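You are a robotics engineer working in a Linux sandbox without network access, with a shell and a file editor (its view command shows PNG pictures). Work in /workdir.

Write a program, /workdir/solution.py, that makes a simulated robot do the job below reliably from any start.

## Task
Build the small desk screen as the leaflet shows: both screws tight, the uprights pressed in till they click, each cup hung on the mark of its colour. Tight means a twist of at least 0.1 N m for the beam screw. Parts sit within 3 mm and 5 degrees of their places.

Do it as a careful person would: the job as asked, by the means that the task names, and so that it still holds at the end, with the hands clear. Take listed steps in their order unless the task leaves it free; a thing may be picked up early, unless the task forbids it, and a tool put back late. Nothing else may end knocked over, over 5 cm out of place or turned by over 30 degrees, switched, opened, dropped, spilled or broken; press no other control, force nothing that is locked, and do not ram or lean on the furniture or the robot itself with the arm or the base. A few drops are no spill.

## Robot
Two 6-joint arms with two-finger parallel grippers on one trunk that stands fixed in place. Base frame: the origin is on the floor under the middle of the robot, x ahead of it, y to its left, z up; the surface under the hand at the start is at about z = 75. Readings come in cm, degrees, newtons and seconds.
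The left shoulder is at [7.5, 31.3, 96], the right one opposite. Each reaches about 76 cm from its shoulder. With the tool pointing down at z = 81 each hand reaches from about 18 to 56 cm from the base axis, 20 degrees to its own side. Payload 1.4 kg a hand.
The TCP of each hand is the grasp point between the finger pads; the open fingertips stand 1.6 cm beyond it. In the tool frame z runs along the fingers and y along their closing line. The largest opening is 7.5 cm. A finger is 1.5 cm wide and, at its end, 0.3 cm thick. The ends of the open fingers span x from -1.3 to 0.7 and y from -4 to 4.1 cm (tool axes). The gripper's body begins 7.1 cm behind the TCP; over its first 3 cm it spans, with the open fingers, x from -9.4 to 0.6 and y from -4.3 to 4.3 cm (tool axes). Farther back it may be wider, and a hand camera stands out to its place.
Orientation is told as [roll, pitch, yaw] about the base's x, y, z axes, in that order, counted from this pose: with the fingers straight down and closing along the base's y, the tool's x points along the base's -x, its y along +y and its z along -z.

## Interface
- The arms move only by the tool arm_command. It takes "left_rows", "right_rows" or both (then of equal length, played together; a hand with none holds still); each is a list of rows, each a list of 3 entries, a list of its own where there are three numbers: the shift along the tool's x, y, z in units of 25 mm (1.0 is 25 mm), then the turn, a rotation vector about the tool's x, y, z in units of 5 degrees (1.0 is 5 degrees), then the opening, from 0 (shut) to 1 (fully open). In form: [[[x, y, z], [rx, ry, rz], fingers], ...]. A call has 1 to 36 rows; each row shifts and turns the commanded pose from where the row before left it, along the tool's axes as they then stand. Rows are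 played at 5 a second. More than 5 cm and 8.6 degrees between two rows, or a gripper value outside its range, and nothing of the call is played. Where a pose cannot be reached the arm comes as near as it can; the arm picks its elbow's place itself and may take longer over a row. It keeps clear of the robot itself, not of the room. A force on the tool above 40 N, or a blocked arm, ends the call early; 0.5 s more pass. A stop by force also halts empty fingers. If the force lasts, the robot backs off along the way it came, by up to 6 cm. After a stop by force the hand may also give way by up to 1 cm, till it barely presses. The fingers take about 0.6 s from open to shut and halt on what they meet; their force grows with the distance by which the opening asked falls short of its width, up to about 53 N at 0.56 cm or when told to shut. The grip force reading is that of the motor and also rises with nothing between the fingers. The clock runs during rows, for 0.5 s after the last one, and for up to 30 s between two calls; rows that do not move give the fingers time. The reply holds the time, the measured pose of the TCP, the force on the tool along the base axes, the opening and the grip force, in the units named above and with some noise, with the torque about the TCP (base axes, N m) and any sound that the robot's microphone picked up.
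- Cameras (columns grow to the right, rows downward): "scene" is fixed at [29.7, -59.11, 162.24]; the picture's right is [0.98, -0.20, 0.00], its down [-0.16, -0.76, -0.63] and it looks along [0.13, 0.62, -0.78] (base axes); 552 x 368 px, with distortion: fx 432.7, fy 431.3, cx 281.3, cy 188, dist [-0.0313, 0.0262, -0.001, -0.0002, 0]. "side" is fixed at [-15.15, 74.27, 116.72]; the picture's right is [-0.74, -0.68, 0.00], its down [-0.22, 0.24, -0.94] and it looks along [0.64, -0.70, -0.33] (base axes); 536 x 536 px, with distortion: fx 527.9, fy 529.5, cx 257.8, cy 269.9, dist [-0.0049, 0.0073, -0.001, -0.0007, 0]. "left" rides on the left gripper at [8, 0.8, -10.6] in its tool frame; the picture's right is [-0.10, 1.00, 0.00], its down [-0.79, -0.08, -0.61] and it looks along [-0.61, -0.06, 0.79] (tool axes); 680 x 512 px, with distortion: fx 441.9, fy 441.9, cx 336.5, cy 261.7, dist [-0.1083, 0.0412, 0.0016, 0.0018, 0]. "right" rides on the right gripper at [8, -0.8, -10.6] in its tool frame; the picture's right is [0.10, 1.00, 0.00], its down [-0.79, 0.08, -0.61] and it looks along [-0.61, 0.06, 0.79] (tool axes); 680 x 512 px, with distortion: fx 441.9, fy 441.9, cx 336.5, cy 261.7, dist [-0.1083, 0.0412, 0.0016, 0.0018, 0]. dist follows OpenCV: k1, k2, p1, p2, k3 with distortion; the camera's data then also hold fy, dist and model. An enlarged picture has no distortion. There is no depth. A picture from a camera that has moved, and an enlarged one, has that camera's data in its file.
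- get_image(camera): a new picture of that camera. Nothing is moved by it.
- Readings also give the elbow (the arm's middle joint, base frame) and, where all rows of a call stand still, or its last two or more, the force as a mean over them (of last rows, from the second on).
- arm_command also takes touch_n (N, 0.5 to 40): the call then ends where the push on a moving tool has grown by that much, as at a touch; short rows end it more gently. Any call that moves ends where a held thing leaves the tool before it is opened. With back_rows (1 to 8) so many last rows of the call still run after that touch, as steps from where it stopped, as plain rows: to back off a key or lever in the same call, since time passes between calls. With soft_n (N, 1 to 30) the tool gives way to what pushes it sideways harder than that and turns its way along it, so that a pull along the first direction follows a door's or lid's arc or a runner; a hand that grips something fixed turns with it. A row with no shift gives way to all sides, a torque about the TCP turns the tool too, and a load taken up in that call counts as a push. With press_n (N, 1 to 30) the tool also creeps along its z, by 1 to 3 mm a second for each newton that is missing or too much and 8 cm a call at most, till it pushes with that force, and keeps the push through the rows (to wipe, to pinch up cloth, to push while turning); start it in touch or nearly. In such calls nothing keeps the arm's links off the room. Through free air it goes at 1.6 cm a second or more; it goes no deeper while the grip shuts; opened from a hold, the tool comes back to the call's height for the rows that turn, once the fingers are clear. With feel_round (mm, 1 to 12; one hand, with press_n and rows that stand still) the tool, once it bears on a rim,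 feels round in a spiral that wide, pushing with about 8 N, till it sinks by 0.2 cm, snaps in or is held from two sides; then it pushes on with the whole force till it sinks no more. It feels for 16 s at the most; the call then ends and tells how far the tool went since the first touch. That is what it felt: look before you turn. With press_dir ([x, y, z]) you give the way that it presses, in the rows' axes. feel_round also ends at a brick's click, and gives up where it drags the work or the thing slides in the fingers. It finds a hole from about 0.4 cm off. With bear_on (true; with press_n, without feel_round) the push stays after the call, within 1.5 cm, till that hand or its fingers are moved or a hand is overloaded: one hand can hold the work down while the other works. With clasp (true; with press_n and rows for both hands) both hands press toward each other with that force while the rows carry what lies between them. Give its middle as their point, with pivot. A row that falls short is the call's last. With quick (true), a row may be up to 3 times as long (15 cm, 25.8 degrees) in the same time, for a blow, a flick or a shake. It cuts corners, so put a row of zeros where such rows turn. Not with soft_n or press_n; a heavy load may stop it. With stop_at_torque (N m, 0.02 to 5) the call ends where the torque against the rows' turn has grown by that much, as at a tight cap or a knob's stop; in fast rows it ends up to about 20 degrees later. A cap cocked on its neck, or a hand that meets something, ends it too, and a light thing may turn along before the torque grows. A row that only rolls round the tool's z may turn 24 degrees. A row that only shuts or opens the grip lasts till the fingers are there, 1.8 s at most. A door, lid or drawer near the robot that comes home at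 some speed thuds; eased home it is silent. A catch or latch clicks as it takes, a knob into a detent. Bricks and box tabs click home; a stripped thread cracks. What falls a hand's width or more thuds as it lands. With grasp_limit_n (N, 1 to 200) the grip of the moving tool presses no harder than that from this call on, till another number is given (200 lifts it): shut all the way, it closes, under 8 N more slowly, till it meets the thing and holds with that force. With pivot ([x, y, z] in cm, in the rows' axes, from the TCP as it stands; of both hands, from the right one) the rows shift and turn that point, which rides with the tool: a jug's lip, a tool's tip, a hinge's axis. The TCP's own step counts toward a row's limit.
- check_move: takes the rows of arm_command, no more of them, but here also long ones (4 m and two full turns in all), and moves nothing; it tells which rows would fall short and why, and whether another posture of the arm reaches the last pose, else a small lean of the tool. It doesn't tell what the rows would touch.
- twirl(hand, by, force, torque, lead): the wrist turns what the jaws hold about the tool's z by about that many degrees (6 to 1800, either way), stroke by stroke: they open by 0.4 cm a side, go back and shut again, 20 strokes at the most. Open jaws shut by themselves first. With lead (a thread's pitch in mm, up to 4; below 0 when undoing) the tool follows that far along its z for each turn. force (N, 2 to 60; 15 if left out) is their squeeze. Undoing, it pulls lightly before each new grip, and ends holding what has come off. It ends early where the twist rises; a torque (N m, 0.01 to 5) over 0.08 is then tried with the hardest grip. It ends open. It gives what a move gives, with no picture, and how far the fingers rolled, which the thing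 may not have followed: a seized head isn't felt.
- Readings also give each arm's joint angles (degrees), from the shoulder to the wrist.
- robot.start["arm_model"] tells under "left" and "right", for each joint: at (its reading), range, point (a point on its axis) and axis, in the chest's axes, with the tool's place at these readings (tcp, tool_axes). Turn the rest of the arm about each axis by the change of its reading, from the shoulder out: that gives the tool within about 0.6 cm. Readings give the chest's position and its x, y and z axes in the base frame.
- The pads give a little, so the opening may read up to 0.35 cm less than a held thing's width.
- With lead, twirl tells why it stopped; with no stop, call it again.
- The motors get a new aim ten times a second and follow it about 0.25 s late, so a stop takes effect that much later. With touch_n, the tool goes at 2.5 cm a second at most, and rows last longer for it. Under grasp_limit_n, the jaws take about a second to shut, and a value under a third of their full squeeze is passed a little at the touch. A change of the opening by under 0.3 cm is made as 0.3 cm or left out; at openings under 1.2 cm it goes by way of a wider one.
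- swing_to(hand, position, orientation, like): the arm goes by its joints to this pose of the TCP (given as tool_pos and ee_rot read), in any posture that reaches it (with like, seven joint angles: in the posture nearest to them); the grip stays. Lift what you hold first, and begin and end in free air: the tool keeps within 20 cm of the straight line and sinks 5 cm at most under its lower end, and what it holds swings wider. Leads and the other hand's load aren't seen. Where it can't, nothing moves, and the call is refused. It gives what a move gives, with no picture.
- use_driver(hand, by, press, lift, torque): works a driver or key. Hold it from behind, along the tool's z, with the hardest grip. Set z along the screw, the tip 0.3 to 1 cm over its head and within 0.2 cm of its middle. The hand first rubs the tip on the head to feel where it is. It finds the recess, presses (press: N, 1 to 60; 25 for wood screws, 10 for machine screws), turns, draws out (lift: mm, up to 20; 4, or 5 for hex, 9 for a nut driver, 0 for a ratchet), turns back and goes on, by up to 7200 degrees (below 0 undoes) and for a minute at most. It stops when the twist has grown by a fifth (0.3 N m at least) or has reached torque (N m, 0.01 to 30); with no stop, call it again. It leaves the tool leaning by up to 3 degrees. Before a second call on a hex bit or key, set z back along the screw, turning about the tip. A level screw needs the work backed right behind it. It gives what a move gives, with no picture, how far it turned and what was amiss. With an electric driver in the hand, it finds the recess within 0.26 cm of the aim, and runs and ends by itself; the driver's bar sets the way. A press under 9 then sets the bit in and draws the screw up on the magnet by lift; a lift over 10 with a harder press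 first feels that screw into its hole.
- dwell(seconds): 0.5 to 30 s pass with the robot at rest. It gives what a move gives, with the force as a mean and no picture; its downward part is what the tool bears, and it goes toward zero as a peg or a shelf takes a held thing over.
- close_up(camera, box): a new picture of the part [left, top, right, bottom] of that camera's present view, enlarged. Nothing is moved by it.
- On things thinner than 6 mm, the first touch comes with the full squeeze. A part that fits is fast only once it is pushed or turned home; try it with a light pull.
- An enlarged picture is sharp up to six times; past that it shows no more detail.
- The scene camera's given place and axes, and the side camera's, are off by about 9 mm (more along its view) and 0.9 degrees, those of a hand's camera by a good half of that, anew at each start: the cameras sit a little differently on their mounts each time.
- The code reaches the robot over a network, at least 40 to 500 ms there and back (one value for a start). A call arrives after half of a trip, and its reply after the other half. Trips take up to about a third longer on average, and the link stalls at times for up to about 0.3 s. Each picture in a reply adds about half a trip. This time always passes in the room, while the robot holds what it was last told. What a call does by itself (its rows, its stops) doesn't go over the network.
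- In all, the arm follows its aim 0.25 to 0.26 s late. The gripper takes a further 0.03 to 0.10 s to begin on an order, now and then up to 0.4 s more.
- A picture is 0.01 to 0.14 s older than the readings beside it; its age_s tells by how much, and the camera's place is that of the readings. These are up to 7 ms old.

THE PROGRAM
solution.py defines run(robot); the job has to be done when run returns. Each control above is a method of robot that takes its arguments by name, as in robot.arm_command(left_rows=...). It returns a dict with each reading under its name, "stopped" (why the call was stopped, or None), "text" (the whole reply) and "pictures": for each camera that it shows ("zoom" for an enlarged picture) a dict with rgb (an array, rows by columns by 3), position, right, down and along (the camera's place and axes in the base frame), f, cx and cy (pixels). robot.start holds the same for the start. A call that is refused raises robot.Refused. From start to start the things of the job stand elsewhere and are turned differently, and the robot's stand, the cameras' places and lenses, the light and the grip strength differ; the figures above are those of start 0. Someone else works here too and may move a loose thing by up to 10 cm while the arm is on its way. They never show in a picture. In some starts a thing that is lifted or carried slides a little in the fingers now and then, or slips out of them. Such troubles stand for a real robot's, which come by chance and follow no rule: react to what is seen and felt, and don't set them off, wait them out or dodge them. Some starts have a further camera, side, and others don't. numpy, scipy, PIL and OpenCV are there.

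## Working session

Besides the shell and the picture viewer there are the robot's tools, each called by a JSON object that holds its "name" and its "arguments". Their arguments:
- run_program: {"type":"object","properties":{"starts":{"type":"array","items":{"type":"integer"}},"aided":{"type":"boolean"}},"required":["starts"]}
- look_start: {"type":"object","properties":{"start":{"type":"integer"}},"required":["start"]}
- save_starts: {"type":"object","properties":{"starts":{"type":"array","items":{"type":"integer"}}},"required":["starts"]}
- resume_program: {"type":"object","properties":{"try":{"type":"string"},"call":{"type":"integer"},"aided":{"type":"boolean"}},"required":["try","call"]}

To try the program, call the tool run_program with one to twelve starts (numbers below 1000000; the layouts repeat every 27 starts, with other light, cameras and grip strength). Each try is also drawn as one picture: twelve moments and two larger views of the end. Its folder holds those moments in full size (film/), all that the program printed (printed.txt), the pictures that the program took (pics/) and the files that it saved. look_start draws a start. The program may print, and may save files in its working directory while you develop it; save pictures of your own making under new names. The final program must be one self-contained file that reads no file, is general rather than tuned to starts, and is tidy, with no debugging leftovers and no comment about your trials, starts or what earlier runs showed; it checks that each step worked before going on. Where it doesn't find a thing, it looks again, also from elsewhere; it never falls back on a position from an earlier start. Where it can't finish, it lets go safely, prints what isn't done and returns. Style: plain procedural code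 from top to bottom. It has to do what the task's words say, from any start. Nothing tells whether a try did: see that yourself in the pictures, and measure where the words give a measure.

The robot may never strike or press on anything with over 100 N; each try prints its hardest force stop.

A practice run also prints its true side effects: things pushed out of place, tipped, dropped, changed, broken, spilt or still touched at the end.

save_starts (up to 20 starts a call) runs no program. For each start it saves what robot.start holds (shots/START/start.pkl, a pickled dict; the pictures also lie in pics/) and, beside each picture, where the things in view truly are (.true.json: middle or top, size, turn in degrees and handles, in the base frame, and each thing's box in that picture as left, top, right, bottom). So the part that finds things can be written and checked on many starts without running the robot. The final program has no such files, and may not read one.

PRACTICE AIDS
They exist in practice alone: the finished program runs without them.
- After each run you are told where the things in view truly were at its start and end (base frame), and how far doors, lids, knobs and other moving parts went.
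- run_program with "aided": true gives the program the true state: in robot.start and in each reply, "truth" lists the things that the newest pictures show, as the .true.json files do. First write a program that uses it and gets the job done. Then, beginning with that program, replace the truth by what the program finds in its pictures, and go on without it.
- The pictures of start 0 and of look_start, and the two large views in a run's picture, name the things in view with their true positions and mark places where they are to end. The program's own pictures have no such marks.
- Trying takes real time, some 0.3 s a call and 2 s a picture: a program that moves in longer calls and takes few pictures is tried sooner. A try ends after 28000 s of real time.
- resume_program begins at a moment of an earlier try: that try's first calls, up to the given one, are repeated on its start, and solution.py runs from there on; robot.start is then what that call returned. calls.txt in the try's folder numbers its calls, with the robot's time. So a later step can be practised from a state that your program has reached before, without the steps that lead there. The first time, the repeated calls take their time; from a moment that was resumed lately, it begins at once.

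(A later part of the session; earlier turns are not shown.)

```bash
cd /workdir/dev; cat grasp.py handle.py
```

```text
from survey import *
# ---------------------------------------------------------------- choosing how to hold a part

WORKABLE = 1.0


def grasp_pose(point, heading, lean):
    """The tool at a point of a part, closing across the heading and leaning so that the fingers point along it."""
    return shift(*point) @ spin(Z, heading) @ spin(Y, -lean) @ pose(DOWN)


def tip_depth(lean):
    """How far the lowest corner of the fingers lies below the TCP."""
    return 1.65 * np.cos(np.radians(lean)) + 0.72 * abs(np.sin(np.radians(lean)))


def grasps_of(name):
    """Ways to hold a part, each as the tool's pose on it, the width between the fingers and how much it is disliked."""
    kind, ways = kind_of(name), []
    if kind == "foot":
        for heading, lean in product(range(0, 360, 10), range(0, 51, 5)):
            ways.append((grasp_pose((STUD, 0, tip_depth(lean) + 1.3), heading, lean) @ shift(0.3), 1.2, lean / 20))
    if kind == "spacer":
        for heading, lean, back in product(range(0, 360, 10), range(0, 56, 5), (0, 0.6)):
            point = turn(Z, heading) @ (-back - 0.8 * np.sin(np.radians(lean)), 0, tip_depth(lean) + 0.4 + lean / 60)
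            ways.append((grasp_pose(point, heading, lean), 5.2, lean / 12 + 4 * back))
    if kind == "screw":
        for heading, lean in product(range(0, 360, 10), (0, 8, 16)):
            point = turn(Z, heading) @ (-1.5 * np.sin(np.radians(lean)), 0, 1.65 * np.cos(np.radians(lean)) - 0.1)
            ways.append((grasp_pose(point, heading, lean), 1.1, lean / 3))
    if kind == "upright":
        for heading, lean, height in product((0, 180), range(-20, 61, 10), (7, 8.5, 10, 12)):
            ways.append((grasp_pose((0, 0, height), heading, lean), 2.05, abs(lean) / 20 + height / 5))
    if kind in ("beam", "rail", "slat"):
        width, spare, far = {"beam": (4.0, 0.35, 2), "rail": (2.2, 0.25, 6), "slat": (1.2, 0.8, 6)}[kind]
        for heading, lean, along in product((0, 180), range(-30, 41, 5), range(-far, far + 1, 2)):
            ways.append((grasp_pose((along, 0, tip_depth(lean) + spare), heading, lean), width, abs(lean) / 15 + 3 * abs(along) / far))
    if kind == "cup":
        half, length, top = CUPS[name]
        for heading, lean, depth in product((0, 180), range(-50, 51, 10), (0.3, 1.3)):
            ways.append((grasp_pose((0, -HOOK / 2, top - 0.4 - depth), heading + 90, lean), 2 * half, abs(lean) / 20))
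            ways.append((grasp_pose((0, 0.14 - length, top - 0.4 - depth), heading, lean), 0.28, 1 + abs(lean) / 20))
    return np.array([way[0] for way in ways]), np.array([way[1] for way in ways]), np.array([way[2] for way in ways])


def likenesses(name):
    """The turns of a part that leave it looking the same."""
    period = SHAPES[name]["period"] or 10
    return np.array([spin(Z, angle) for angle in range(0, 360, period)])


def opening_for(width):
    return min(OPEN, width + 1.4 + width / 12)


def joint_merit(hand, tools, rise):
    """The joint readings at each of many tool poses, and how good the room of the joints is there and higher up."""
    reads, room = reading_for(hand, tools)
    room = np.minimum(room, reading_for(hand, shift(z=rise) @ tools)[1] + 2)
    return reads, np.minimum(room, 16) / 2 - 4 * np.maximum(5 - room, 0)


def tool_merit(hand, tools, widths, groups, rise):
    """How good each of many tool poses is, for the joints and for the distance from things."""
    reads, merit = joint_merit(hand, tools, rise)
    widths = np.broadcast_to(widths, merit.shape)
    for width in np.unique(widths[merit > -20]):
        these = (merit > -20) & (widths == width)
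        merit[these] += 20 * np.minimum(clearance(hand, reads[these], opening_for(width), groups, others=[]) - 0.05, 0)
    return merit


def choose_grasp(hand, name, goals, rise, skip=()):
    """The best way for a hand to take a part that is to end at one of the goals."""
    tools, widths, dislike = grasps_of(name)
    first = tool_merit(hand, where(name) @ tools, widths, surroundings(hand, skip), 4)
    good = np.argsort(dislike - first)[:max(12, 600 // len(goals))]
    second = tool_merit(hand, goals[:, None] @ tools[good], widths[good], surroundings(hand, [name, *skip]), rise)
    worst = np.minimum(first[good], second)
    merit = worst + 0.2 * (first[good] + second) - dislike[good] - 10 * (worst < WORKABLE)
    goal, way = np.unravel_index(merit.argmax(), merit.shape)
    trace("  grasp", hand, name, "merit", merit.max(), first[good[way]], second[goal, way], "at", tools[good[way]][:3, 3], "lean", tilt_of(tools[good[way]] @ pose(DOWN)), widths[good[way]])  #dbg
    return {"hand": hand, "tool": tools[good[way]], "width": widths[good[way]], "goal": goals[goal],
            "merit": merit.max(), "workable": worst[goal, way] >= WORKABLE}


def best_grasp(name, goals, rise):
    return max((choose_grasp(hand, name, goals, rise) for hand in HANDS), key=lambda grasp: grasp["merit"])


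def free_places(name, ways, swept):
    """Places on the table where a part may be put down, out of the swept spheres, and how much each is disliked."""
    here, points = where(name), outer_points(name)
    places = np.c_[RANDOM.uniform((23, -50), (60, 55), (4000, 2)), RANDOM.normal(size=4000) * RANDOM.choice([12, 90], 4000)]
    poses = np.array(ways)[RANDOM.integers(len(ways), size=4000)]
    poses = flat_poses(places + [0, 0, yaw_of(here)]) @ poses
    points = points[RANDOM.permutation(len(points))[:70]] @ poses[:, :3, :3].swapaxes(1, 2) + poses[:, None, :3, 3]
    groups = surroundings(None, [name, "table"])
    nearest = np.min([thing_distance(points, *group).min(-1) for group in groups], 0)
    if swept:
        nearest = np.minimum(nearest, sphere_distance(points[:, ::2], swept[0][::5], swept[1][::5]).min(1) - 1)
    cost = np.hypot(*(places[:, :2] - here[:2, 3]).T) / 12 + np.maximum(5 - nearest, 0) + np.maximum(23 - points[..., 0].min(1), 0)
    free = (nearest > 1.8) & (points[..., 0].min(1) > 20.5) & (points[..., 1].min(1) > -58)
    return poses[free], cost[free]


def handy_grasps(hand, name, place, groups, rise):
    """A few good grasps of a part at this place, as tool poses and widths."""
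    tools, widths, dislike = grasps_of(name)
    merit = tool_merit(hand, place @ tools, widths, groups, rise)
    good = np.flatnonzero(merit > WORKABLE + 1)
    good = good[np.argsort(dislike[good] - merit[good] + RANDOM.normal(size=len(good)))[:30]]
    return tools[good], widths[good]


def choose_stopover(name, ways, seat, rise, swept=None, skip=()):
    """A place on the table to which a part can be brought now, and from which it can later go to its seat."""
    poses, cost = free_places(name, ways, swept)
    poses, cost = poses[np.argsort(cost)[:500]], np.sort(cost)[:500]
    turned = likenesses(name)[::9 if name in SPACERS + SCREWS else 1]
    legs = [[(hand, *handy_grasps(hand, name, where(name), surroundings(hand), 4)) for hand in HANDS],
            [(hand, *handy_grasps(hand, name, seat, surroundings(hand, [name, *skip]), rise)) for hand in HANDS]]
    legs = [[(hand, np.vstack(turned[:, None] @ tools), np.tile(widths, len(turned))) for hand, tools, widths in leg if len(tools)] for leg in legs]
    if not len(poses) or not all(legs):
        return None
    merit = np.min([np.max([joint_merit(hand, poses[:, None] @ tools, 4)[1].max(1) for hand, tools, _ in leg], 0) for leg in legs], 0)
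    best = np.argsort(cost - merit)[:25]
    merit = np.min([np.max([tool_merit(hand, poses[best, None] @ tools, widths, surroundings(hand, [name]), 4).max(1)
                            for hand, tools, widths in leg], 0) for leg in legs], 0)
    choice = np.argmax(merit - cost[best] - 10 * (merit < WORKABLE))
    trace("  stopover", name, poses[best[choice]][:3, 3], yaw_of(poses[best[choice]]), "merit", merit[choice], "cost", cost[best[choice]], len(poses))  #dbg
    return poses[best[choice]] if merit[choice] >= WORKABLE else None


def way_out(hand, tool, width, groups):
    """A pose some way up and back from this one that is clear of things, with a clear line between the two."""
    ends = [shift(z=up) @ tool @ shift(z=-back) for up, back in product((0, 2, 4, 6, 8), (0, 2, 4, 6, 8)) if up + back > 3]
    ways = [straight_way(hand, tool, end, 8) for end in ends]
    clear = clearance(hand, np.vstack([reads for reads, _ in ways]), width, groups, others=[]).reshape(len(ends), 8)
    room = np.array([room.min() for _, room in ways])
    length = np.array([np.linalg.norm(gap(tool, end)[:3]) for end in ends])
    return ends[np.argmax(8 * np.minimum(clear.min(1), 0.3) + np.minimum(clear[:, -1], 2) + np.minimum(room, 6) / 2 - length / 8)]
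from grasp import *
# ---------------------------------------------------------------- taking and setting down

GENTLE = {"slat": 30, "cup": 25}
PINCH_ROOM = np.array([0.2, 0.12, 0.12, 2, 2, 2])


def neighbours(name, count=3):
    """The things nearest to this one, which steady the camera's pose in a picture of it."""
    others = sorted((other for other in PLACE if other != name), key=lambda other: np.linalg.norm(gap(where(name), where(other))[:3]))
    return others[:count]


def go_home(robot, hand):
    home = HOME + [35 * SIDE[hand], 0, 0, 0, 0, 0]
    return joint_distance(ARM[hand]["read"], home) < 3 or travel(robot, hand, home)


def tool_for(name, place):
    """The pose of the tool at which the part that it holds is at this place in the room."""
    return place @ inverse(PLACE[name])


def small_spot(name):
    return [(where(name)[:3, 3], 2.5)] if name in SCREWS else []


def is_there(robot, hand, name):
    """Look whether a thing is still where it was, and learn its place more exactly."""
    view = take_view(robot, hand)
    views = [view] + take_close_views(robot, hand, view, small_spot(name))
    for other in neighbours(name):
        follow(hand, views, other, 0.65)
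    loosen(name, [0.05, 0.05, 0.02, 2 if name in SLATS else 0.2, 0.1, 0.3])
    share = follow(hand, views, name, 0.55, None if CARRIER[name] else flat_slip(name, 0.8, 4))
    show(hand, views)  #dbg
    trace("  is there", name, share)  #dbg
    return share > 0


def draw_back(robot, hand):
    glide(robot, hand, way_out(hand, where(hand), ARM[hand]["width"], surroundings(hand)), 0.6)


def inspect(robot, name):
    """Look at a thing from up to two good viewpoints; tells whether it is there."""
    points = apply(where(name), 1.15 * outer_points(name))
    for across in (None, RANDOM.normal(size=3)):
        hand = nearer_hand(points.mean(0))
        goal = viewpoint(hand, points[RANDOM.integers(len(points), size=24)], (20, 55), 50, across=across, skip=[name])
        if goal is not None and travel(robot, hand, goal) and is_there(robot, hand, name):
            return True
    return False


def relocate(robot, name):
    """Make sure where a thing is that was not seen in its place; tells whether it is known again."""
    for thing in (CARRIER[name], name):
        if thing and not inspect(robot, thing):
            return find_again(robot, thing)
    return True


def reach_for(robot, name, grasp):
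    """Bring the open fingers round a thing; tells whether that went as planned."""
    hand, tool, opening = grasp["hand"], grasp["tool"], opening_for(grasp["width"])
    go_home(robot, OTHER[hand])
    before = where(name)
    above = gap(before @ tool, way_out(hand, before @ tool, opening, surroundings(hand)))
    ARM[hand]["grip"] = opening
    if not travel(robot, hand, reading_for(hand, before @ tool @ nudge(above))[0]):
        return False
    for part in (1, 0.3):
        if part < 1 or np.linalg.norm(gap(where(hand), where(name) @ tool @ nudge(above))[:3]) > 1.5:
            glide(robot, hand, where(name) @ tool @ nudge(above * part))
        if not is_there(robot, hand, name):
            glide(robot, hand, where(name) @ tool @ nudge(above))
            relocate(robot, name)
            return False
    glide(robot, hand, shift(z=0.15) @ where(name) @ tool, 0.5)
    settle(robot, hand, where(name) @ tool, np.eye(4), PINCH_ROOM * (0.4 if name in SCREWS else 1))
    return True


def let_go(robot, hand, name, carrier):
    """Open the fingers and draw the hand away."""
    relax(robot, hand)
    if CARRIER[name] == hand:
        attach(name, carrier)
    set_grip(robot, hand, opening_for(ARM[hand]["held"]), grasp_limit_n=200)
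    draw_back(robot, hand)


def grip(robot, name, grasp):
    """Shut the fingers on a thing; tells whether they stopped at its width."""
    hand = grasp["hand"]
    set_grip(robot, hand, 0, grasp_limit_n=GENTLE.get(kind_of(name), 200))
    play(robot, hand, [ARM[hand]["aim"]] * 3)
    ARM[hand].update(held=grasp["width"], dropped=False)
    trace("  gripped", name, ARM[hand]["width"], grasp["width"], gap(where(name) @ grasp["tool"], where(hand)))  #dbg
    return abs(ARM[hand]["width"] - grasp["width"] + 0.15) < 0.5


def still_held(robot, hand, name):
    """Check that a part is in the hand yet, and search for it if it has slipped out."""
    if not ARM[hand]["dropped"] and ARM[hand]["width"] > ARM[hand]["held"] - 0.7:
        return True
    trace("DROPPED", name, ARM[hand]["width"], where(name)[:3, 3], truth_list())  #dbg
    checkpoint("dropped_" + name)  #dbg
    take_aim(robot, hand)
    find_again(robot, name)
    return False


def take(robot, name, grasp, lift=4):
    """Pick a part up; tells whether it is in the hand."""
    hand = grasp["hand"]
    if not reach_for(robot, name, grasp):
        return False
    if not grip(robot, name, grasp):
        let_go(robot, hand, name, None)
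        relocate(robot, name)
        return False
    attach(name, hand)
    loosen(name, [0.12, 0.12, 0.08, 3 if name in SLATS else 1.5, 1.5, 1.5])
    glide(robot, hand, shift(z=1.5) @ where(hand), 0.4)
    glide(robot, hand, shift(z=lift - 1.5) @ where(hand), 0.6)
    if not still_held(robot, hand, name):
        return False
    look(robot, hand, [name], small_spot(name))
    trace("  in hand", name, gap(inverse(grasp["tool"]), PLACE[name]), ARM[hand]["width"])  #dbg
    return True


def carry(robot, hand, name, place):
    """Carry the part in the hand through free air to this place; tells whether it got there."""
    for _ in range(3):
        arrived = travel(robot, hand, reading_for(hand, tool_for(name, place))[0])
        if not still_held(robot, hand, name):
            return False
        COVER[SLOT[name], SLOT[name]] += grip_slip(name, 0.12, 1)
        if arrived:
            return True
    return False


def set_down(robot, hand, name, place):
    """Carry a part to a place on the table and leave it there."""
    if not carry(robot, hand, name, shift(z=3) @ place):
        return False
    look(robot, hand, [name])
    glide(robot, hand, tool_for(name, shift(z=-0.3) @ place), 0.4)
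    let_go(robot, hand, name, None)
    loosen(name, [0.3, 0.3, 0.3, 2, 2, 2])
    suppose(name, None, place, np.where(np.tile(abs(place[2, :3]) > 0.9, 2), [0.01] * 3 + [90] * 3, [9] * 3 + [0.02] * 3))
    return is_there(robot, hand, name) or relocate(robot, name)


def put_aside(robot, hand):
    """Put down whatever the hand still holds, at the nearest free place that it reaches."""
    name = held_by(hand)
    if name:
        poses, cost = free_places(name, lying_ways(name), None)
        merit = tool_merit(hand, poses @ inverse(PLACE[name]), ARM[hand]["held"], surroundings(hand), 4) - cost
        for choice in np.argsort(-merit)[:3]:
            if held_by(hand):
                set_down(robot, hand, name, poses[choice])


def move_part(robot, name, place):
    """Bring a part to another place on the table, if one was found."""
    grasp = place is not None and best_grasp(name, place @ likenesses(name), 4)
    return bool(grasp) and grasp["workable"] and take(robot, name, grasp) and set_down(robot, grasp["hand"], name, grasp["goal"])
```

```bash
cd /workdir/dev; cat haul.py mate.py screw.py
```

```text
from handle import *
# ---------------------------------------------------------------- bringing the foot within reach
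# Pulled by one stud, the foot trails like a cart whose axle lies TRAIL behind that stud.

TRAIL = 18.0
SITE, SITE_ROOM = np.array([39.5, 1.0, -145.0]), np.array([2.5, 3.0, 14.0])
IN_THE_WAY = ["beam", "rail"] + list(CUPS)


def trailing_places(foot, tracks):
    """The foot's places (x, y, yaw) as its stud follows each of the tracks."""
    axle, places = apply(foot, (STUD - TRAIL, 0, 0))[:2], []
    for stud in np.moveaxis(tracks, -2, 0):
        along = unit(stud - axle)
        axle = stud - TRAIL * along
        places.append(np.concatenate([stud - STUD * along, np.degrees(np.arctan2(along[..., 1:], along[..., :1]))], -1))
    return np.stack(places, -2)


def plan_haul(skip):
    """Places through which the foot can be pulled to the building site, clear of the things that stay."""
    foot = where("foot")
    start, part = stud_of(foot)[:2], np.linspace(0, 1, 25)[1:, None]
    ends = stud_of(flat_poses(SITE))[:2] + RANDOM.normal(size=(1500, 1, 2)) * 3.5
    bends = RANDOM.normal(size=(1500, 1, 2)) * np.linalg.norm(ends - start, axis=-1, keepdims=True) / 6
    places = trailing_places(foot, start + (ends - start) * part + 4 * part * (1 - part) * bends)
    cost = (((places[:, -1] - SITE) / SITE_ROOM) ** 2).sum(1) + (bends[:, 0] ** 2).sum(1) / 20
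    places, cost = places[np.argsort(cost)[:200]], np.sort(cost)[:200]
    rim = [(x, y, 0.5) for x in np.linspace(-17, 17, 12) for y in (-5, 5)] + [(x, y, 0.5) for x in (-19, 19) for y in (-2, 2)]
    poses = shift(z=TABLE) @ flat_poses(places[:, 1::2])
    points = np.array(rim) @ poses[..., :3, :3].swapaxes(-1, -2) + poses[..., None, :3, 3]
    nearest = np.min([thing_distance(points, *group).min(-1) for group in surroundings("right", skip + ["foot", "table", "leaflet", "screwdriver"])], 0)
    cost += 3 * np.maximum(2.5 - nearest.min(1), 0) ** 2 + np.maximum(4 - nearest[:, -1], 0) ** 2
    cost += np.maximum(21 - points[:, -1, :24, 0].min(1), 0) ** 2
    trace("  haul plan", places[cost.argmin(), -1], cost.min(), nearest[cost.argmin()].min())  #dbg
    return shift(z=TABLE) @ flat_poses(places[cost.argmin()])


def swept_space(poses, tool):
    """Spheres that the foot and the hand on its stud pass through."""
    centres, radii = body_spheres(arm_frames("right", reading_for("right", poses @ tool)[0]), 2)
    plate = np.vstack([apply(T, [(x, y, 1) for x in range(-18, 19, 3) for y in (-3, 3)]) for T in poses])
    low = centres[..., 2] - radii < TABLE + 12
    return np.vstack([plate, centres[low]]), np.r_[np.full(len(plate), 2.5), (radii + 0 * low)[low]]


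def clear_the_way(robot):
    """Set aside the parts that lie where the foot has to pass."""
    poses = np.vstack([where("foot")[None], plan_haul(IN_THE_WAY)])
    swept = swept_space(poses, choose_grasp("right", "foot", poses[-1:], 0, IN_THE_WAY)["tool"])
    for name in 3 * IN_THE_WAY:
        if name in PLACE and sphere_distance(apply(where(name), outer_points(name)), *swept).min() < 1.2:
            move_part(robot, name, choose_stopover(name, lying_ways(name)[:1], poses[-1] @ SEATS[name], 3, swept, list(PLACE)))
            for hand in HANDS:
                put_aside(robot, hand)
            checkpoint("parked_" + name)  #dbg


def stud_of(foot):
    return foot[..., :3, 3] + STUD * foot[..., :3, 0]


def trail_to(stud):
    """The foot's pose once its stud has been pulled straight to this point."""
    track = np.linspace(stud_of(where("foot")), stud, 5)[1:, :2]
    return shift(z=TABLE) @ flat_poses(trailing_places(where("foot"), track)[-1])


def drag_foot(robot, poses):
    """Pull the foot through these poses with the hand that grips its stud, pushing as hard as it takes."""
    tool, force = inverse(where("foot")) @ where("right"), 9.0
    for _ in range(10):
        stud = stud_of(where("foot"))
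        ahead = np.linalg.norm(stud_of(poses) - stud, axis=1)
        if ahead[-1] < 1 or ahead.argmin() == len(poses) - 1 or ARM["right"]["width"] < 0.8:
            break
        goal = trail_to(stud_of(poses[np.flatnonzero(ahead < max(3.5, ahead.min() + 1)).max()]))
        heading = unit(stud_of(goal) - stud)
        glide(robot, "right", goal @ tool, 0.7, force * heading)
        reached = stud_of(where("right") @ inverse(tool))
        force = min(force + 1.5 * (stud_of(goal) - reached) @ heading, 22)
        PLACE["foot"] = trail_to(reached)
        loosen_flat("foot", 0.8, 3)
        loosen(("right", "slack"), [0.2, 0.2, 0.2, 0.6, 0.6, 0.3])
        look(robot, "right", ["foot"])
        trace("  haul", where("foot")[:2, 3], yaw_of(where("foot")), "force", force, "slip", gap(where("foot") @ tool, where("right")), ARM["right"]["width"])  #dbg


def haul_foot(robot):
    """Pull the foot by its right stud, a stretch at a time, to where both hands can work on it."""
    for _ in range(10):
        poses = plan_haul([])
        lengths = np.linalg.norm(stud_of(poses) - stud_of(where("foot")), axis=1)
        if lengths[-1] < 2:
            return True
        poses = poses[lengths < 0.01 + lengths[-1] / np.ceil(lengths[-1] / 13)]
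        grasp = choose_grasp("right", "foot", shift(-5) @ poses[-1:], 0)
        if reach_for(robot, "foot", grasp):
            if grip(robot, "foot", grasp):
                drag_foot(robot, poses)
            let_go(robot, "right", "foot", None)
            loosen_flat("foot", 0.5, 2)
            if not is_there(robot, "right", "foot"):
                relocate(robot, "foot")
        if "foot" not in PLACE:
            break
    return False
from haul import *
# ---------------------------------------------------------------- putting a part in its seat
# For each kind: how far above its seat it first meets what takes it, the places on it where it
# does so, and the miss allowed along and about its axes before it is lowered.

SCREW_START = 0.52
MATING = {"spacer": (4.0, [(0, 0, 0)], [0.05, 0.05, 0.12, 1.2, 1.2, 90]),
          "beam": (1.0, [(-STUD, 0, 0), (STUD, 0, 0)], [0.05, 0.05, 0.12, 1, 0.4, 0.25]),
          "screw": (2.0, [(0, 0, -2)], [0.04, 0.04, 0.1, 2, 2, 90]),
          "upright": (1.8, [(0, 0, -1.8)], [0.04, 0.04, 0.12, 0.8, 0.8, 1]),
          "slat": (0, [(-16.5, 0, 0), (16.5, 0, 0)], [0.07, 0.08, 0.2, 1.5, 0.5, 0.3]),
          "rail": (1.1, [(-POST, 0, 0), (POST, 0, 0)], [0.06, 0.06, 0.12, 1.5, 0.4, 0.25]),
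          "cup": (1.65, [(0, 0, 0)], [0.15, 0.06, 0.15, 1, 1.5, 1])}


def tips_of(name):
    """The places on a part at which it first meets what takes it."""
    return np.array(MATING[kind_of(name)][1]) + ((0, CUPS[name][1] - 0.25, CUPS[name][2] - 2) if name in CUPS else 0)


def seat_of(name):
    """Where a part belongs in the room, going by the parts that take it."""
    kind = kind_of(name)
    if kind in ("slat", "rail"):
        left, right = (apply(where(upright), (0, 0, 14.2)) for upright in UPRIGHTS)
        along = unit(right - left)
        across = unit(np.cross(Z, along))
        return pose(np.c_[along, across, np.cross(along, across)], (left + right) / 2) @ inverse(SEATS["rail"]) @ SEATS[name]
    support = {"screw": "beam", "upright": "beam", "cup": "rail"}.get(kind)
    return where(support) @ inverse(SEATS[support]) @ SEATS[name] if support else where("foot") @ SEATS[name]


def entry_of(name):
    """How high above its seat a part first meets what takes it."""
    return SEATS["rail"][2, 3] + 1.1 - SEATS[name][2, 3] if name in SLATS else MATING[kind_of(name)][0]


def built():
    return ["foot"] + [name for name in SEATS if CARRIER.get(name) == "foot"]


def seat_miss(name):
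    """How the part stands to its seat, in the seat's axes."""
    return gap(seat_of(name), where(name))


def post_watcher(robot, hand, name):
    """Bring the other hand's camera to where it sees the part meet its seat."""
    seat, entry = seat_of(name), entry_of(name)
    tips = apply(shift(z=entry + 0.3) @ seat, tips_of(name))
    points = [tip + offset for tip in tips for offset in 1.3 * np.array([X, -X, Y, -Y, 0 * Z])]
    others = reading_for(hand, np.array([tool_for(name, shift(z=up) @ seat) for up in (entry, entry + 3, 0)]))[0]
    span = np.linalg.norm(tips[0] - tips[-1])
    set_grip(robot, OTHER[hand], 0.5)
    goal = viewpoint(OTHER[hand], points, (15 + span / 2, 30 + span), 20, others, camera_pose(hand)[:3, 2], [name], 2.5)
    return goal is not None and travel(robot, OTHER[hand], goal)


def watch(robot, hand, name, eyes):
    """Look closely at a part and at its seat."""
    tips = apply(where(name), tips_of(name))
    loosen(name, [0.01, 0.01, 0.01, 0.1, 0.1, 0.1])
    for eye in eyes:
        shares = look(robot, eye, built() + [name], [(tip, 3.5 if name in SPACERS else 2.5) for tip in tips])
        trace("  watch", eye, name, shares[name], seat_miss(name), "sd", np.sqrt(np.diag(relative_rates(name, "foot") @ COVER @ relative_rates(name, "foot").T)))  #dbg


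def tip_of(name):
    return shift(*np.mean(tips_of(name), 0))


def shoulder_line(hand, name):
    """How far the part's tip moves for one degree of the shoulder."""
    return joint_rates(arm_frames(hand), shift(*(where(name) @ tip_of(name))[:3, 3]))[:3] @ SHOULDER


def line_up(robot, hand, name, eyes, aside):
    """Hold a part just above its seat, where a turn of the shoulder alone will bring it in."""
    room, tip = MATING[kind_of(name)][2], tip_of(name)
    for attempt in range(5):
        line = shoulder_line(hand, name)
        goal = shift(*(aside + entry_of(name) * Z + 0.25 * line / line[2])) @ seat_of(name) @ tip
        if ARM[hand]["dropped"] or attempt and np.linalg.norm(gap(where(name) @ tip, goal) / room) < 1.6:
            return True
        settle(robot, hand, goal, PLACE[name] @ tip, room, 14)
        watch(robot, hand, name, eyes)
    return False


def dip(robot, hand, name, height):
    """Lower the part by the shoulder alone, till it is this high above its seat or clearly bears on something."""
    for extra in (0.2, 0.6, 1.0, 1.5, 2.0):
        left = seat_miss(name)[2] - height
        if left < 0.05:
            break
        rest, angle = rest_aim(hand, ARM[hand]["read"]), left / -shoulder_line(hand, name)[2]
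        play(robot, hand, [rest + SHOULDER * (FRICTION + extra + angle / 2)] * 2 + [rest + SHOULDER * angle / 2])
        trace("   dip", extra, seat_miss(name))  #dbg


def fetch(robot, name):
    """Take a part in a way that suits its seat, by way of another place if need be; gives the hand that holds it."""
    seat, rise = seat_of(name) @ shift(z=SCREW_START * (name in SCREWS)), entry_of(name) + 2
    grasp = best_grasp(name, seat @ likenesses(name), rise)
    if not grasp["workable"]:
        move_part(robot, name, choose_stopover(name, lying_ways(name), seat, rise))
    elif take(robot, name, grasp, max(4, rise - seat_miss(name)[2]) if CARRIER[name] == "foot" else 4):
        relabel(name, inverse(grasp["goal"]) @ seat)
        return grasp["hand"]
    return None


def present(robot, hand, name):
    """Hold a part a little above its seat; tells which cameras see it there."""
    staging = shift(0, -2, entry_of(name) + 0.7) if name in CUPS else shift(z=entry_of(name) + 2)
    if not carry(robot, hand, name, seat_of(name) @ staging):
        return []
    eyes = [hand] + [OTHER[hand]] * post_watcher(robot, hand, name)
    watch(robot, hand, name, eyes)
    glide(robot, hand, tool_for(name, shift(z=entry_of(name) + 0.5) @ seat_of(name)), 0.4)
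    return eyes


def enter(robot, hand, name, eyes):
    """Bring the tip of a part into its seat, trying a little to one side or another where it bears on the rim."""
    depth = 1.6 if name in SLATS else 0.4
    for attempt in range(6):
        if not still_held(robot, hand, name):
            return False
        aside = RANDOM.normal(size=3) * [1, 1, 0] * 0.06 * (attempt > 1)
        lined = line_up(robot, hand, name, eyes, aside)
        dip(robot, hand, name, entry_of(name) - depth)
        watch(robot, hand, name, eyes)
        trace("ENTER", name, attempt, lined, seat_miss(name))  #dbg
        if seat_miss(name)[2] < entry_of(name) - depth + 0.2:
            return True
    return False


def lower(robot, hand, name, height, force):
    """Lower a part that has entered its seat till it is this high above it."""
    for _ in range(4 + int(entry_of(name) / 1.2)):
        now = seat_miss(name)[2]
        if now < height + 0.1:
            break
        glide(robot, hand, tool_for(name, shift(z=max(now - 1.5, height - 0.1)) @ seat_of(name)), 0.3, -force * Z)
        trace("LOWER", seat_miss(name))  #dbg
from mate import *
# ---------------------------------------------------------------- turning a screw with the fingers
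# The tool leans so that its fingertips are right under the wrist, which can then roll it round the screw by itself.

TIGHT = 0.115
LONG_STROKE, SHORT_STROKE = (60, 0, -60), (24, 8, -8, -24)
HEAD_GRASP = grasp_pose((0, 0, 0), 0, 11) @ shift(-0.25, 0, -1.65)


def wrist_stroke(hand, read, rolls):
    """Readings that follow on from read, with the wrist at each of the rolls and the fingertips in their place."""
    pivot, reads = inverse(HEAD_GRASP), []
    goal = (arm_frames(hand, read)[6] @ pivot)[:3, 3]
    for roll in rolls:
        read = np.r_[read[:5], roll]
        for _ in range(4):
            frames = arm_frames(hand, read)
            point = (frames[6] @ pivot)[:3, 3]
            read[3:5] += np.linalg.solve(joint_rates(frames, shift(*point))[:2, 3:5], (goal - point)[:2])
        reads.append(read)
    return np.array(reads)


def stroke_start(hand, name, height, roll):
    """The tool's pose at which a stroke begins, with the fingertips this high above the beam."""
    head = seat_of(name)[:3, 3] + (height + 0.22) * Z
    out = head - BASE[hand]
    middle = reading_for(hand, flat_pose(*head[:2], np.degrees(np.arctan2(out[1], out[0])), head[2]) @ HEAD_GRASP)[0]
    return arm_frames(hand, wrist_stroke(hand, middle, [roll])[0])[6]


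def roll_to(robot, hand, roll, push=0 * Z):
    read = ARM[hand]["read"]
    return track(robot, hand, wrist_stroke(hand, read, np.linspace(read[5], roll, 3 + int(abs(roll - read[5]) / 8))[1:]), push)


def head_height(robot, hand, name):
    """Look how far a screw still stands out of the beam."""
    loosen(name, [0, 0, 0.05, 0, 0, 0])
    look(robot, hand, built(), small_spot(name))
    return seat_miss(name)[2]


def turn_head(robot, hand, name, rolls):
    """Pinch the head and turn it from the first of the rolls to the last; gives the twist that is felt at each."""
    roll_to(robot, hand, rolls[0])
    take_aim(robot, hand)
    goal = stroke_start(hand, name, max(head_height(robot, hand, name) - 0.3, 0), rolls[0])
    tip = inverse(goal) @ shift(*(goal @ inverse(HEAD_GRASP))[:3, 3])
    settle(robot, hand, goal @ tip, tip, [0.1, 0.12, 0.07, 3, 3, 10])
    set_grip(robot, hand, 0)
    twists = []
    for roll in rolls[1:]:
        if 0.75 < ARM[hand]["width"] < 1.2 and not ARM[hand]["lost"]:
            reply = roll_to(robot, hand, roll, -3.5 * Z)
            lever = (where(hand) - seat_of(name))[:3, 3] / 100
            twists.append(reply[hand + "_ft_torque"][2] + np.cross(lever, reply[hand + "_ft_force"])[2])
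    PLACE[name] = PLACE[name] @ shift(z=-np.clip((rolls[0] - ARM[hand]["read"][5]) / 3600, 0, max(seat_miss(name)[2], 0)))
    trace("STROKE", "h", seat_miss(name)[2], screws_truth(), "w", ARM[hand]["width"], np.array(twists), "head", apply(inverse(where(hand)), seat_of(name)[:3, 3]))  #dbg
    relax(robot, hand)
    set_grip(robot, hand, 2.6)
    take_aim(robot, hand)
    return twists


def tighten(robot, hand, name):
    """Turn a screw down till its head is on the beam and, in two strokes, resists with more than the twist asked for."""
    ARM[hand]["grip"] = 2.6
    if not travel(robot, hand, reading_for(hand, stroke_start(hand, name, 2.5, LONG_STROKE[0]))[0]):
        return False
    glide(robot, hand, stroke_start(hand, name, head_height(robot, hand, name), LONG_STROKE[0]), 0.4)
    running, excess, firm = [], [], 0
    for _ in range(30):
        near = max(excess, default=0) > TIGHT / 2 and seat_miss(name)[2] < 0.2
        twists = turn_head(robot, hand, name, SHORT_STROKE if near else LONG_STROKE)
        running += twists * (len(running) < 12)
        excess = [twist - np.median(running) for twist in twists]
        firm += near and len(excess) == 3 and np.mean(excess) > TIGHT
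        if firm == 2:
            break
    glide(robot, hand, shift(z=3) @ where(hand), 0.6)
    return firm > 0
```

```bash
cd /workdir/dev; cat build.py; cat devrun.py trace0.py; cat lay.py; cat tv
```

```text
from screw import *
# ---------------------------------------------------------------- building the screen


def clicked(reply):
    return any(sound in line for line in reply["text"].split("\n") if line.startswith("heard") for sound in ("snap", "click"))


def push(robot, hand, force, point):
    """Push down with a point of the tool for a moment, and ease off again."""
    read = ARM[hand]["read"]
    rest, lead = rest_aim(hand, read), force_lead(hand, read, -force * Z, point)
    reply = play(robot, hand, [rest + part * lead for part in (0.3, 0.6, 0.85, 1, 1, 1, 1, 0.6, 0.3, 0)])
    trace("PUSH", force, reply[hand + "_ft_force"], ARM[hand]["read"] - read, clicked(reply))  #dbg
    return reply


def press_home(robot, hand, name):
    """Push the upright in the hand down its own axis, harder and harder, till it clicks."""
    return any(clicked(push(robot, hand, force, PLACE[name][:3, 3])) for force in range(14, 43, 4))


def centre_cup(robot, hand, name, eyes):
    """Shift a cup that is hooked over the rail to the middle of its mark, and let it down there."""
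    tip = shift(0, CUPS[name][1] - HOOK / 2, CUPS[name][2])
    for _ in range(4):
        settle(robot, hand, shift(z=0.25) @ seat_of(name) @ tip, PLACE[name] @ tip, [0.05, 0.15, 0.12, 2, 0.8, 2])
        dip(robot, hand, name, 0.05)
        watch(robot, hand, name, eyes)
        if abs(gap(seat_of(name) @ tip, where(name) @ tip)[0]) < 0.1:
            break


def is_seated(robot, name):
    """Look whether a part that was left in its seat sits right there."""
    tips = apply(where(name), tips_of(name))
    points = [tip + offset for tip in tips for offset in 2.5 * np.array([X, -X, Y, -Y, Z])]
    span = np.linalg.norm(tips[0] - tips[-1])
    goal = viewpoint("left", points, (18 + span / 2, 32 + span), 35, skip=[name], margin=2.5)
    if goal is not None:
        travel(robot, "left", goal)
    watch(robot, "left", name, ["left"])
    misses = apply(inverse(seat_of(name)) @ where(name), tips_of(name)) - tips_of(name)
    trace("CHECK", name, seat_miss(name), misses)  #dbg
    return (abs(misses) < [0.2 if name in CUPS else 0.3, 0.3, 0.3]).all() and abs(seat_miss(name)[3:5]).max() < 4


def put(robot, name):
    """Take a part and leave it in its seat; tells whether it is in."""
    hand = fetch(robot, name)
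    eyes = hand and present(robot, hand, name)
    if not eyes or not enter(robot, hand, name, eyes):
        return False
    checkpoint("entered_" + name)  #dbg
    height = SCREW_START * (name in SCREWS)
    lower(robot, hand, name, height + {"screw": 0.1, "upright": 0.1, "cup": 0.5}.get(kind_of(name), 0), 3)
    watch(robot, hand, name, eyes)
    if name in CUPS:
        centre_cup(robot, hand, name, eyes)
    if name in UPRIGHTS and not press_home(robot, hand, name):
        return False
    go_home(robot, OTHER[hand])
    let_go(robot, hand, name, "foot")
    loosen(name, [0.15, 0.15, 0.4, 2, 2, 2])
    seat = inverse(where("foot")) @ seat_of(name) @ shift(z=height)
    relabel(name, spin(Z, -gap(seat, PLACE[name])[5] * (name in SPACERS + SCREWS)))
    suppose(name, "foot", seat, [0.03, 0.03, 0.1, 0.5, 0.5, 1] if name in SCREWS else [0.3, 0.15, 0.3, 1.5, 1, 1])
    if name in SCREWS:
        checkpoint("in_" + name)  #dbg
        return tighten(robot, hand, name)
    if hand != "left":
        go_home(robot, hand)
    return is_seated(robot, name) or name in UPRIGHTS


def build(robot):
    """Do the job step by step; gives the steps that are left undone."""
    steps = list(SEATS)
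    if not survey(robot):
        return ["finding the parts"] + steps
    checkpoint("survey")  #dbg
    clear_the_way(robot)
    if not haul_foot(robot):
        return ["moving the foot within reach"] + steps
    checkpoint("haul")  #dbg
    return assemble(robot, steps)


def assemble(robot, steps):
    for number, name in enumerate(steps):
        trace("=====", name)  #dbg
        for _ in range(5):
            if name not in PLACE:
                return steps[number:]
            done = tighten(robot, "left", name) if name in SCREWS and CARRIER[name] == "foot" else put(robot, name)
            trace("PUT", name, done, [r for r in against_truth() if r[0] == name])  #dbg
            if done:
                break
            for hand in HANDS:
                if held_by(hand):
                    glide(robot, hand, shift(z=entry_of(name) + 2 - min(seat_miss(name)[2], entry_of(name))) @ where(hand), 0.4)
                    put_aside(robot, hand)
        else:
            return steps[number:]
        checkpoint("done_" + name)  #dbg
    return []


def job(robot):
    begin_belief(robot.start)
    begin_driving(robot)
    undone = build(robot)
    for hand in HANDS:
        go_home(robot, hand)
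    print("Not done: " + ", ".join(undone) if undone else "The desk screen is built.")
from build import *
import pickle,time as _time,os,copy,traceback
DEV={'n':0,'t':0,'truth':{},'views':[],'pic':None,'draw':True,'log':[]}
KIND={'screen foot':('foot',2.4),'round spacer':('spacer',1.5),'short beam':('beam',1.2),'felt slat':('slat',2.2),'top rail':('rail',0.7),'grooved upright':('upright',6.75),'beam screw':('screw',-0.8),'fittings block':('block',1.1),'pen cup':('pen',4.4),'clip cup':('clip',2.7),'note cup':('note',3.4)}
class Proxy:
    def __init__(s,r): s.r=r; s.start=r.start; s.Refused=r.Refused
    def __getattr__(s,n):
        def f(**k):
            DEV['n']+=1
            r=getattr(s.r,n)(**k); DEV['t']=r.get('time',DEV['t'])
            if r.get('truth'): DEV['truth']=r['truth']
            if r.get('pictures'): DEV['pic']=(DEV['n'],{kk:v for kk,v in list(r['pictures'].values())[0].items() if kk!='rgb'})
            extra=[l for l in r['text'].split('\n') if not l.startswith(('stops so far','time','left_','right_','chest','left joints','right joints','truth'))]
            if extra and n not in('get_image','close_up'): trace('REPLY',DEV['n'],n,' | '.join(extra)[:600])
            DEV['reply']=r
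            DEV['log'].append((DEV['n'],n,{a:b for a,b in k.items() if 'rows' not in a},{a:b for a,b in r.items() if a not in('pictures','text','truth')},{h:ARM[h].get('aim') for h in ARM}))
            return r
        return f
def keep_view(hand): DEV['views'].append((hand,{h:(ARM[h]['read'].copy(),ARM[h]['width']) for h in HANDS},DEV['pic']))
def overlay(hand,view):
    im=view['smooth']; im=(255*(np.clip(im/np.percentile(im,99.5),0,1))**0.7).astype(np.uint8)[...,::-1].copy()
    Ci=inverse(camera_pose(hand))
    for name in PLACE:
        T=Ci@where(name); e=visible_edges(view,SHAPES[name],T,[],spacing=7)
        if len(e['local'])==0: continue
        e=visible_edges(view,SHAPES[name],T,solids_in_view(hand,[name]),spacing=7)
        if len(e['local'])==0: continue
        at,n,_,_=edge_pixels(view,e,T); off,there,_=find_edges(view,at,n,2)
        for p,ok in zip(at,there&(abs(off)<1.3)): cv2.circle(im,(int(p[0]*8),int(p[1]*8)),7,(0,255,0) if ok else (0,0,255),-1,cv2.LINE_AA,3)
    return im
def show(hand,views):
    trace('  SHOW',DEV['n']-len(views)+1,hand,len(views),'t',DEV['t'])
    if DEV['draw']:
        for i,v in enumerate(views): cv2.imwrite(f"ov_{DEV['n']-len(views)+1+i:04d}_{hand}.jpg",overlay(hand,v))
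def against_truth(things=None):
    things=things or DEV['truth']; things=things.get('things',things) if isinstance(things,dict) else things
    out=[]
    for name in PLACE:
        T=where(name); best=None
        for t in things:
            if t['name'] in KIND and KIND[t['name']][0] in name.split():
                d=apply(T,(0,0,KIND[t['name']][1]))-t['centre']
                if best is None or np.linalg.norm(d)<np.linalg.norm(best[0]): best=(d,wrap(yaw_of(T)-t['yaw'],SHAPES[name]['period'] or 1e-3),t['tilt'])
        if best: out.append((name,)+best)
    return out
STATE=['ARM','PLACE','CARRIER','FIXTURES','NOTES']
def checkpoint(tag):
    trace('CHECKPOINT',tag,'call',DEV['n'],'t',DEV['t'],'cpu',_time.process_time())
    pickle.dump(({k:globals()[k] for k in STATE if k in globals()},COVER,DEV['n']),open(f'cp_{tag}.pkl','wb'))
def restore(path):
    st,cov,DEV['n']=pickle.load(open(path,'rb')); COVER[:]=cov
    for k,v in st.items():
        if k in STATE: globals()[k].clear(); globals()[k].update(v)
    for h in ARM: ARM[h].setdefault('lost',False); ARM[h].setdefault('dropped',False); ARM[h].setdefault('held',0)
def harness(robot,body):
    TRACE.append(open('trace.txt','w')); robot=Proxy(robot); cv2.setNumThreads(1)
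    try: body(robot)
    except Exception: trace(traceback.format_exc()); print(traceback.format_exc()[-700:])
    finally:
        pickle.dump((DEV['views'],DEV['log']),open('log.pkl','wb')); trace('END calls',DEV['n'],'t',DEV['t'],'cpu',_time.process_time())
def truth_list():
    t=DEV['truth']; return t.get('things',t) if isinstance(t,dict) else t
def final_truth(robot):
    things={}
    for cam in ('scene','left','right'):
        robot.get_image(camera=cam)
        for t in truth_list(): things[(t['name'],tuple(t['centre']))]=t
    foot=[t for t in things.values() if t['name']=='screen foot']
    if foot:
        F=flat_pose(*foot[0]['centre'][:2],foot[0]['yaw'])
        trace('FINAL',[(t['name'].split()[0],apply(inverse(F),t['centre']),t['tilt']) for t in things.values() if t['name'] in KIND and t['centre'][2]>77.25 and t is not foot[0]])
def screws_truth():
    return [(x['centre'][2],x['yaw']) for x in truth_list() if x['name']=='beam screw' and x['centre'][2]>79]
import numpy as _np
TRACE=[]
def _fmt(x):
    if isinstance(x,(float,_np.floating)): return f'{x:.2f}'
    if isinstance(x,_np.ndarray): return '['+' '.join(f'{v:.2f}' for v in x.ravel())+']'
    if isinstance(x,(list,tuple)): return '('+' '.join(_fmt(v) for v in x)+')'
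    return str(x)
def trace(*a):
    s=' '.join(_fmt(x) for x in a)
    if TRACE: TRACE[0].write(s+'\n'); TRACE[0].flush()
def show(*a): pass
def checkpoint(*a): pass
from grasp import *
import devlib,pickle,sys
np.set_printoptions(precision=1,suppress=True,linewidth=170)
def setup(st):
    begin_belief(pickle.load(open(f'/workdir/shots/{st}/start.pkl','rb'))); FIXTURES.clear()
    for h in HANDS: ARM[h]['grip']=7.5; ARM[h]['read']=HOME+[40*SIDE[h],0,0,0,0,0]
    T=devlib.truth_poses(devlib.truth_of(st)); g=lambda k:[t for n,t in T if n==k]
    for n in('foot','beam','rail','pen','clip','note'): believe(n,None,g(n)[0],np.zeros(6))
    for n,t in zip(SPACERS,sorted(g('spacer'),key=lambda t:t[0,3])): believe(n,None,t,np.zeros(6))
    for n,t in zip(('teal slat','brown slat','beige slat'),sorted(g('slat'),key=lambda t:t[0,3])): believe(n,None,t,np.zeros(6))
    u=sorted(g('upright'),key=lambda t:t[1,3]); B=u[0]@shift(0.26,-1.5,-2.8); believe('block',None,B,np.zeros(6))
    for n,o in FITTINGS.items(): believe(n,'block',o,np.zeros(6))
    FIXTURES['rest']=(where('brown slat'),REST)
if __name__=='__main__':
  for st in range(20):
    setup(st); out=[]
    for n in SPACERS+SCREWS+UPRIGHTS:
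        tools,w,dis=grasps_of(n)
        m=tool_merit('left',where(n)@tools,w,surroundings('left',[n]),3); k=(m-dis).argmax()
        out.append(f'{n[:2]}{where(n)[:2,3].round().astype(int)} m{m[k]:.1f} l{tilt_of(tools[k]@pose(DOWN)):.0f}')
    print(st,*out)
#!/bin/bash
# compact trace view: tv NNN[_startS] [extra grep -v]
grep -hv "follow\|SHOW\|pulse${2:+\\|$2}" /workdir/runs/$1*/trace.txt | sed 's/ sd .*//' | awk '/settle/{n++; last=$0; next} {if(n){print last, n; n=0} print}' | cut -c1-${W:-170}
```

```bash
cd /workdir/runs; grep -h "REPLY" 035_start*/trace.txt | sed 's/REPLY [0-9]* //' | sed 's/[-0-9.]\+/N/g' | cut -c1-230 | sort | uniq -c | sort -rn | head -30; cat 035_start1/printed.txt | head -20; ls /workdir/runs | tail -12
```

```text
    348 arm_command left hand out of reach, approached as far as the arm can: row N (row N: the arm would meet the other arm; short by N cm and N degrees) | hardest press of base, trunk or arm so far: N N
    214 arm_command hardest press of base, trunk or arm so far: N N
     23 swing_to hardest press of base, trunk or arm so far: N N
     22 arm_command stopped in row N (left hand): the held thing left the tool; the commanded pose is now the measured one
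     15 arm_command left hand out of reach, approached as far as the arm can: row N (row N: joint N at its end (N is at the shoulder); short by N cm and N degrees)
     13 arm_command left hand out of reach, approached as far as the arm can: row N (row N: the arm would meet the other arm; short by N cm and N degrees) | the right forearm leant on something, up to N N
      6 arm_command stopped in row N (right hand): the arm was blocked; the commanded pose is now the measured one
      6 arm_command left hand out of reach, approached as far as the arm can: row N (row N: the arm would meet the other arm; short by N cm and N degrees)
      6 arm_command heard: snap
      5 arm_command left hand out of reach, approached as far as the arm can: row N (row N: joint N, N at its end (N is at the shoulder); short by N cm and N degrees) | hardest press of base, trunk or arm so far: N N
      2 arm_command the right forearm leant on something, up to N N | hardest press of base, trunk or arm so far: N N
      2 arm_command stopped in row N (left hand): the force on the tool passed its limit at N N (the readings are from after the stop); the commanded pose is now the measured one
      2 arm_command left hand out of reach, approached as far as the arm can: row N (row N: joint N, N at its end (N is at the shoulder); short by N cm and N degrees) | the right forearm leant on something, up to N N | hardest press of ba
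      2 arm_command heard: thud
      1 arm_command the left forearm leant on something, up to N N | hardest press of base, trunk or arm so far: N N | stopped in row N (left hand): the arm was blocked (forearm on the robot's body); the commanded pose is now the measured
      1 arm_command the left forearm leant on something, up to N N | hardest press of base, trunk or arm so far: N N
      1 arm_command stopped in row N (right hand): the force on the tool passed its limit at N N (the readings are from after the stop); the commanded pose is now the measured one
      1 arm_command left hand out of reach, approached as far as the arm can: row N (row N: joint N at its end (N is at the shoulder); short by N cm and N degrees) | the right forearm leant on something, up to N N
Not done: brown slat, beige slat, teal slat, rail, pen, clip, note
029_start0
030_start0
031_start0
032_start0
033_start0
034_start0
035_start1
035_start2
035_start3
035_start4
035_start5
035_start6
```

```bash
cd /workdir/runs; for s in 1 2 3 4 5 6; do echo "== $s"; grep -h "CHECKPOINT\|^END" 035_start$s/trace.txt | awk '{printf "%s%s:%s  ", $2,($3=="call"?"":$3),$(NF-2)}'; echo; done
```

```text
== 1
survey:72.50  parked_beam:148.40  parked_rail:194.30  parked_pen:241.90  haul:402.00  entered_spacer1:502.80  done_spacer1:530.40  entered_spacer2:636.80  done_spacer2:673.40  entered_beam:777.50  done_beam:810.80  entered_screw1:885.90  in_screw1:904.90  done_screw1:1271.10  entered_screw2:1339.30  in_screw2:1358.70  done_screw2:1778.60  entered_upright1:1859.10  done_upright1:1904.60  entered_upright2:2032.20  done_upright2:2068.70  entered_brownslat:2320.10  calls1530:2406.00  
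== 2
survey:79.80  parked_beam:147.90  parked_rail:213.10  parked_pen:273.00  haul:443.20  entered_spacer1:716.30  done_spacer1:743.80  entered_spacer2:830.40  done_spacer2:867.90  entered_beam:964.70  done_beam:1001.00  entered_screw1:1066.00  in_screw1:1077.10  done_screw1:1508.10  entered_screw2:1566.10  in_screw2:1587.50  done_screw2:2190.50  entered_upright1:2231.40  done_upright1:2269.60  entered_upright2:2352.80  done_upright2:2396.30  calls1543:2639.50  
== 3
survey:74.10  parked_beam:132.60  parked_rail:189.00  parked_pen:239.70  haul:392.90  entered_spacer1:455.20  done_spacer1:477.60  calls275:508.20  
== 4
survey:78.90  parked_beam:146.90  parked_rail:197.80  parked_pen:252.00  haul:442.00  entered_spacer1:535.50  done_spacer1:571.80  entered_spacer2:684.10  done_spacer2:723.30  entered_beam:809.10  done_beam:848.00  entered_screw1:923.30  in_screw1:946.90  done_screw1:1338.30  calls1035:1807.20  
== 5
survey:61.80  parked_beam:126.70  parked_rail:193.30  parked_pen:251.70  haul:407.50  entered_spacer1:474.80  done_spacer1:506.90  entered_spacer2:590.60  done_spacer2:622.50  entered_beam:737.00  done_beam:769.20  entered_screw1:840.80  in_screw1:859.80  done_screw1:1197.10  entered_screw2:1253.50  in_screw2:1269.30  done_screw2:1596.20  entered_upright1:1665.40  done_upright1:1702.30  entered_upright2:1779.30  done_upright2:1814.20  entered_brownslat:2513.70  done_brownslat:2562.00  entered_beigeslat:2697.10  calls2139:2843.20  
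== 6
survey:58.90  parked_beam:126.50  parked_rail:174.20  parked_pen:228.60  haul:363.90  entered_spacer1:451.70  done_spacer1:477.10  entered_spacer2:564.50  done_spacer2:600.00  entered_beam:698.10  done_beam:734.00  entered_screw1:799.00  in_screw1:810.30  calls2456:4028.60  
```

```bash
cd /workdir/runs; for s in 1 2 3 4 5 6; do echo "== $s"; grep -hn "leant\|would meet\|at its end\|thud\|passed its limit\|blocked" 035_start$s/trace.txt | sed 's/arm_command //; s/left hand out of reach, approached as far as the arm can//; s/hardest press of base, trunk or arm so far/HP/' | awk '{k=$0; gsub(/[-0-9.]+/,"",k); if(k!=p){print; c=0} p=k}' | cut -c1-220 | head -12; done
```

```text
== 1
2892:REPLY 1518 heard: thud
== 2
219:REPLY 44 stopped in row 1 (right hand): the force on the tool passed its limit at 40 N (the readings are from after the stop); the commanded pose is now the measured one
220:STOPPED right stopped in row 1 (right hand): the force on the tool passed its limit at 40 N (the readings are from after the stop); the commanded pose is now the measured one
434:REPLY 165 stopped in row 6 (right hand): the arm was blocked; the commanded pose is now the measured one
435:STOPPED right stopped in row 6 (right hand): the arm was blocked; the commanded pose is now the measured one
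== 3
382:REPLY 157 stopped in row 9 (right hand): the arm was blocked; the commanded pose is now the measured one
383:STOPPED right stopped in row 9 (right hand): the arm was blocked; the commanded pose is now the measured one
388:REPLY 159 stopped in row 10 (right hand): the arm was blocked; the commanded pose is now the measured one
389:STOPPED right stopped in row 10 (right hand): the arm was blocked; the commanded pose is now the measured one
== 4
366:REPLY 148 stopped in row 6 (right hand): the arm was blocked; the commanded pose is now the measured one
367:STOPPED right stopped in row 6 (right hand): the arm was blocked; the commanded pose is now the measured one
372:REPLY 150 stopped in row 8 (right hand): the arm was blocked; the commanded pose is now the measured one
373:STOPPED right stopped in row 8 (right hand): the arm was blocked; the commanded pose is now the measured one
378:REPLY 152 stopped in row 8 (right hand): the arm was blocked; the commanded pose is now the measured one
379:STOPPED right stopped in row 8 (right hand): the arm was blocked; the commanded pose is now the measured one
2051:REPLY 1018 stopped in row 26 (left hand): the force on the tool passed its limit at 40 N (the readings are from after the stop); the commanded pose is now the measured one
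2052:STOPPED left stopped in row 26 (left hand): the force on the tool passed its limit at 40 N (the readings are from after the stop); the commanded pose is now the measured one
2054:REPLY 1020 heard: thud
== 5
2229:REPLY 1242 : row 18 (row 18: joint 4 at its end (1 is at the shoulder); short by 0.8 cm and 4.0 degrees)
2446:REPLY 1319 : row 1 (row 1: the arm would meet the other arm; short by 0.6 cm and 1.0 degrees)
2464:REPLY 1325 : row 1 (row 1: the arm would meet the other arm; short by 2.7 cm and 4.0 degrees) | the right forearm leant on something, up to 5 N
2526:REPLY 1342 : row 4 (row 4: joint 4 at its end (1 is at the shoulder); short by 3.5 cm and 5.0 degrees) | the right forearm leant on something, up to 9 N
2529:REPLY 1343 : row 1 (row 1: joint 4 at its end (1 is at the shoulder); short by 1.1 cm and 2.0 degrees)
2544:REPLY 1349 the left forearm leant on something, up to 61 N | HP: 60 N | stopped in row 7 (left hand): the arm was blocked (forearm on the robot's body); the commanded pose is now the measured one
2545:STOPPED left stopped in row 7 (left hand): the arm was blocked (forearm on the robot's body); the commanded pose is now the measured one
2548:REPLY 1350 the left forearm leant on something, up to 12 N | HP: 60 N
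2587:REPLY 1360 : row 2 (row 2: joint 4, 6 at its end (1 is at the shoulder); short by 1.1 cm and 1.0 degrees) | HP: 60 N
2602:REPLY 1365 the right forearm leant on something, up to 6 N | HP: 60 N
2605:REPLY 1366 : row 2 (row 2: joint 5, 6 at its end (1 is at the shoulder); short by 2.3 cm and 6.0 degrees) | the right forearm leant on something, up to 10 N | HP: 60 N
2611:REPLY 1368 the right forearm leant on something, up to 14 N | HP: 60 N
== 6
1277:REPLY 735 stopped in row 2 (left hand): the force on the tool passed its limit at 40 N (the readings are from after the stop); the commanded pose is now the measured one
1278:STOPPED left stopped in row 2 (left hand): the force on the tool passed its limit at 40 N (the readings are from after the stop); the commanded pose is now the measured one
```

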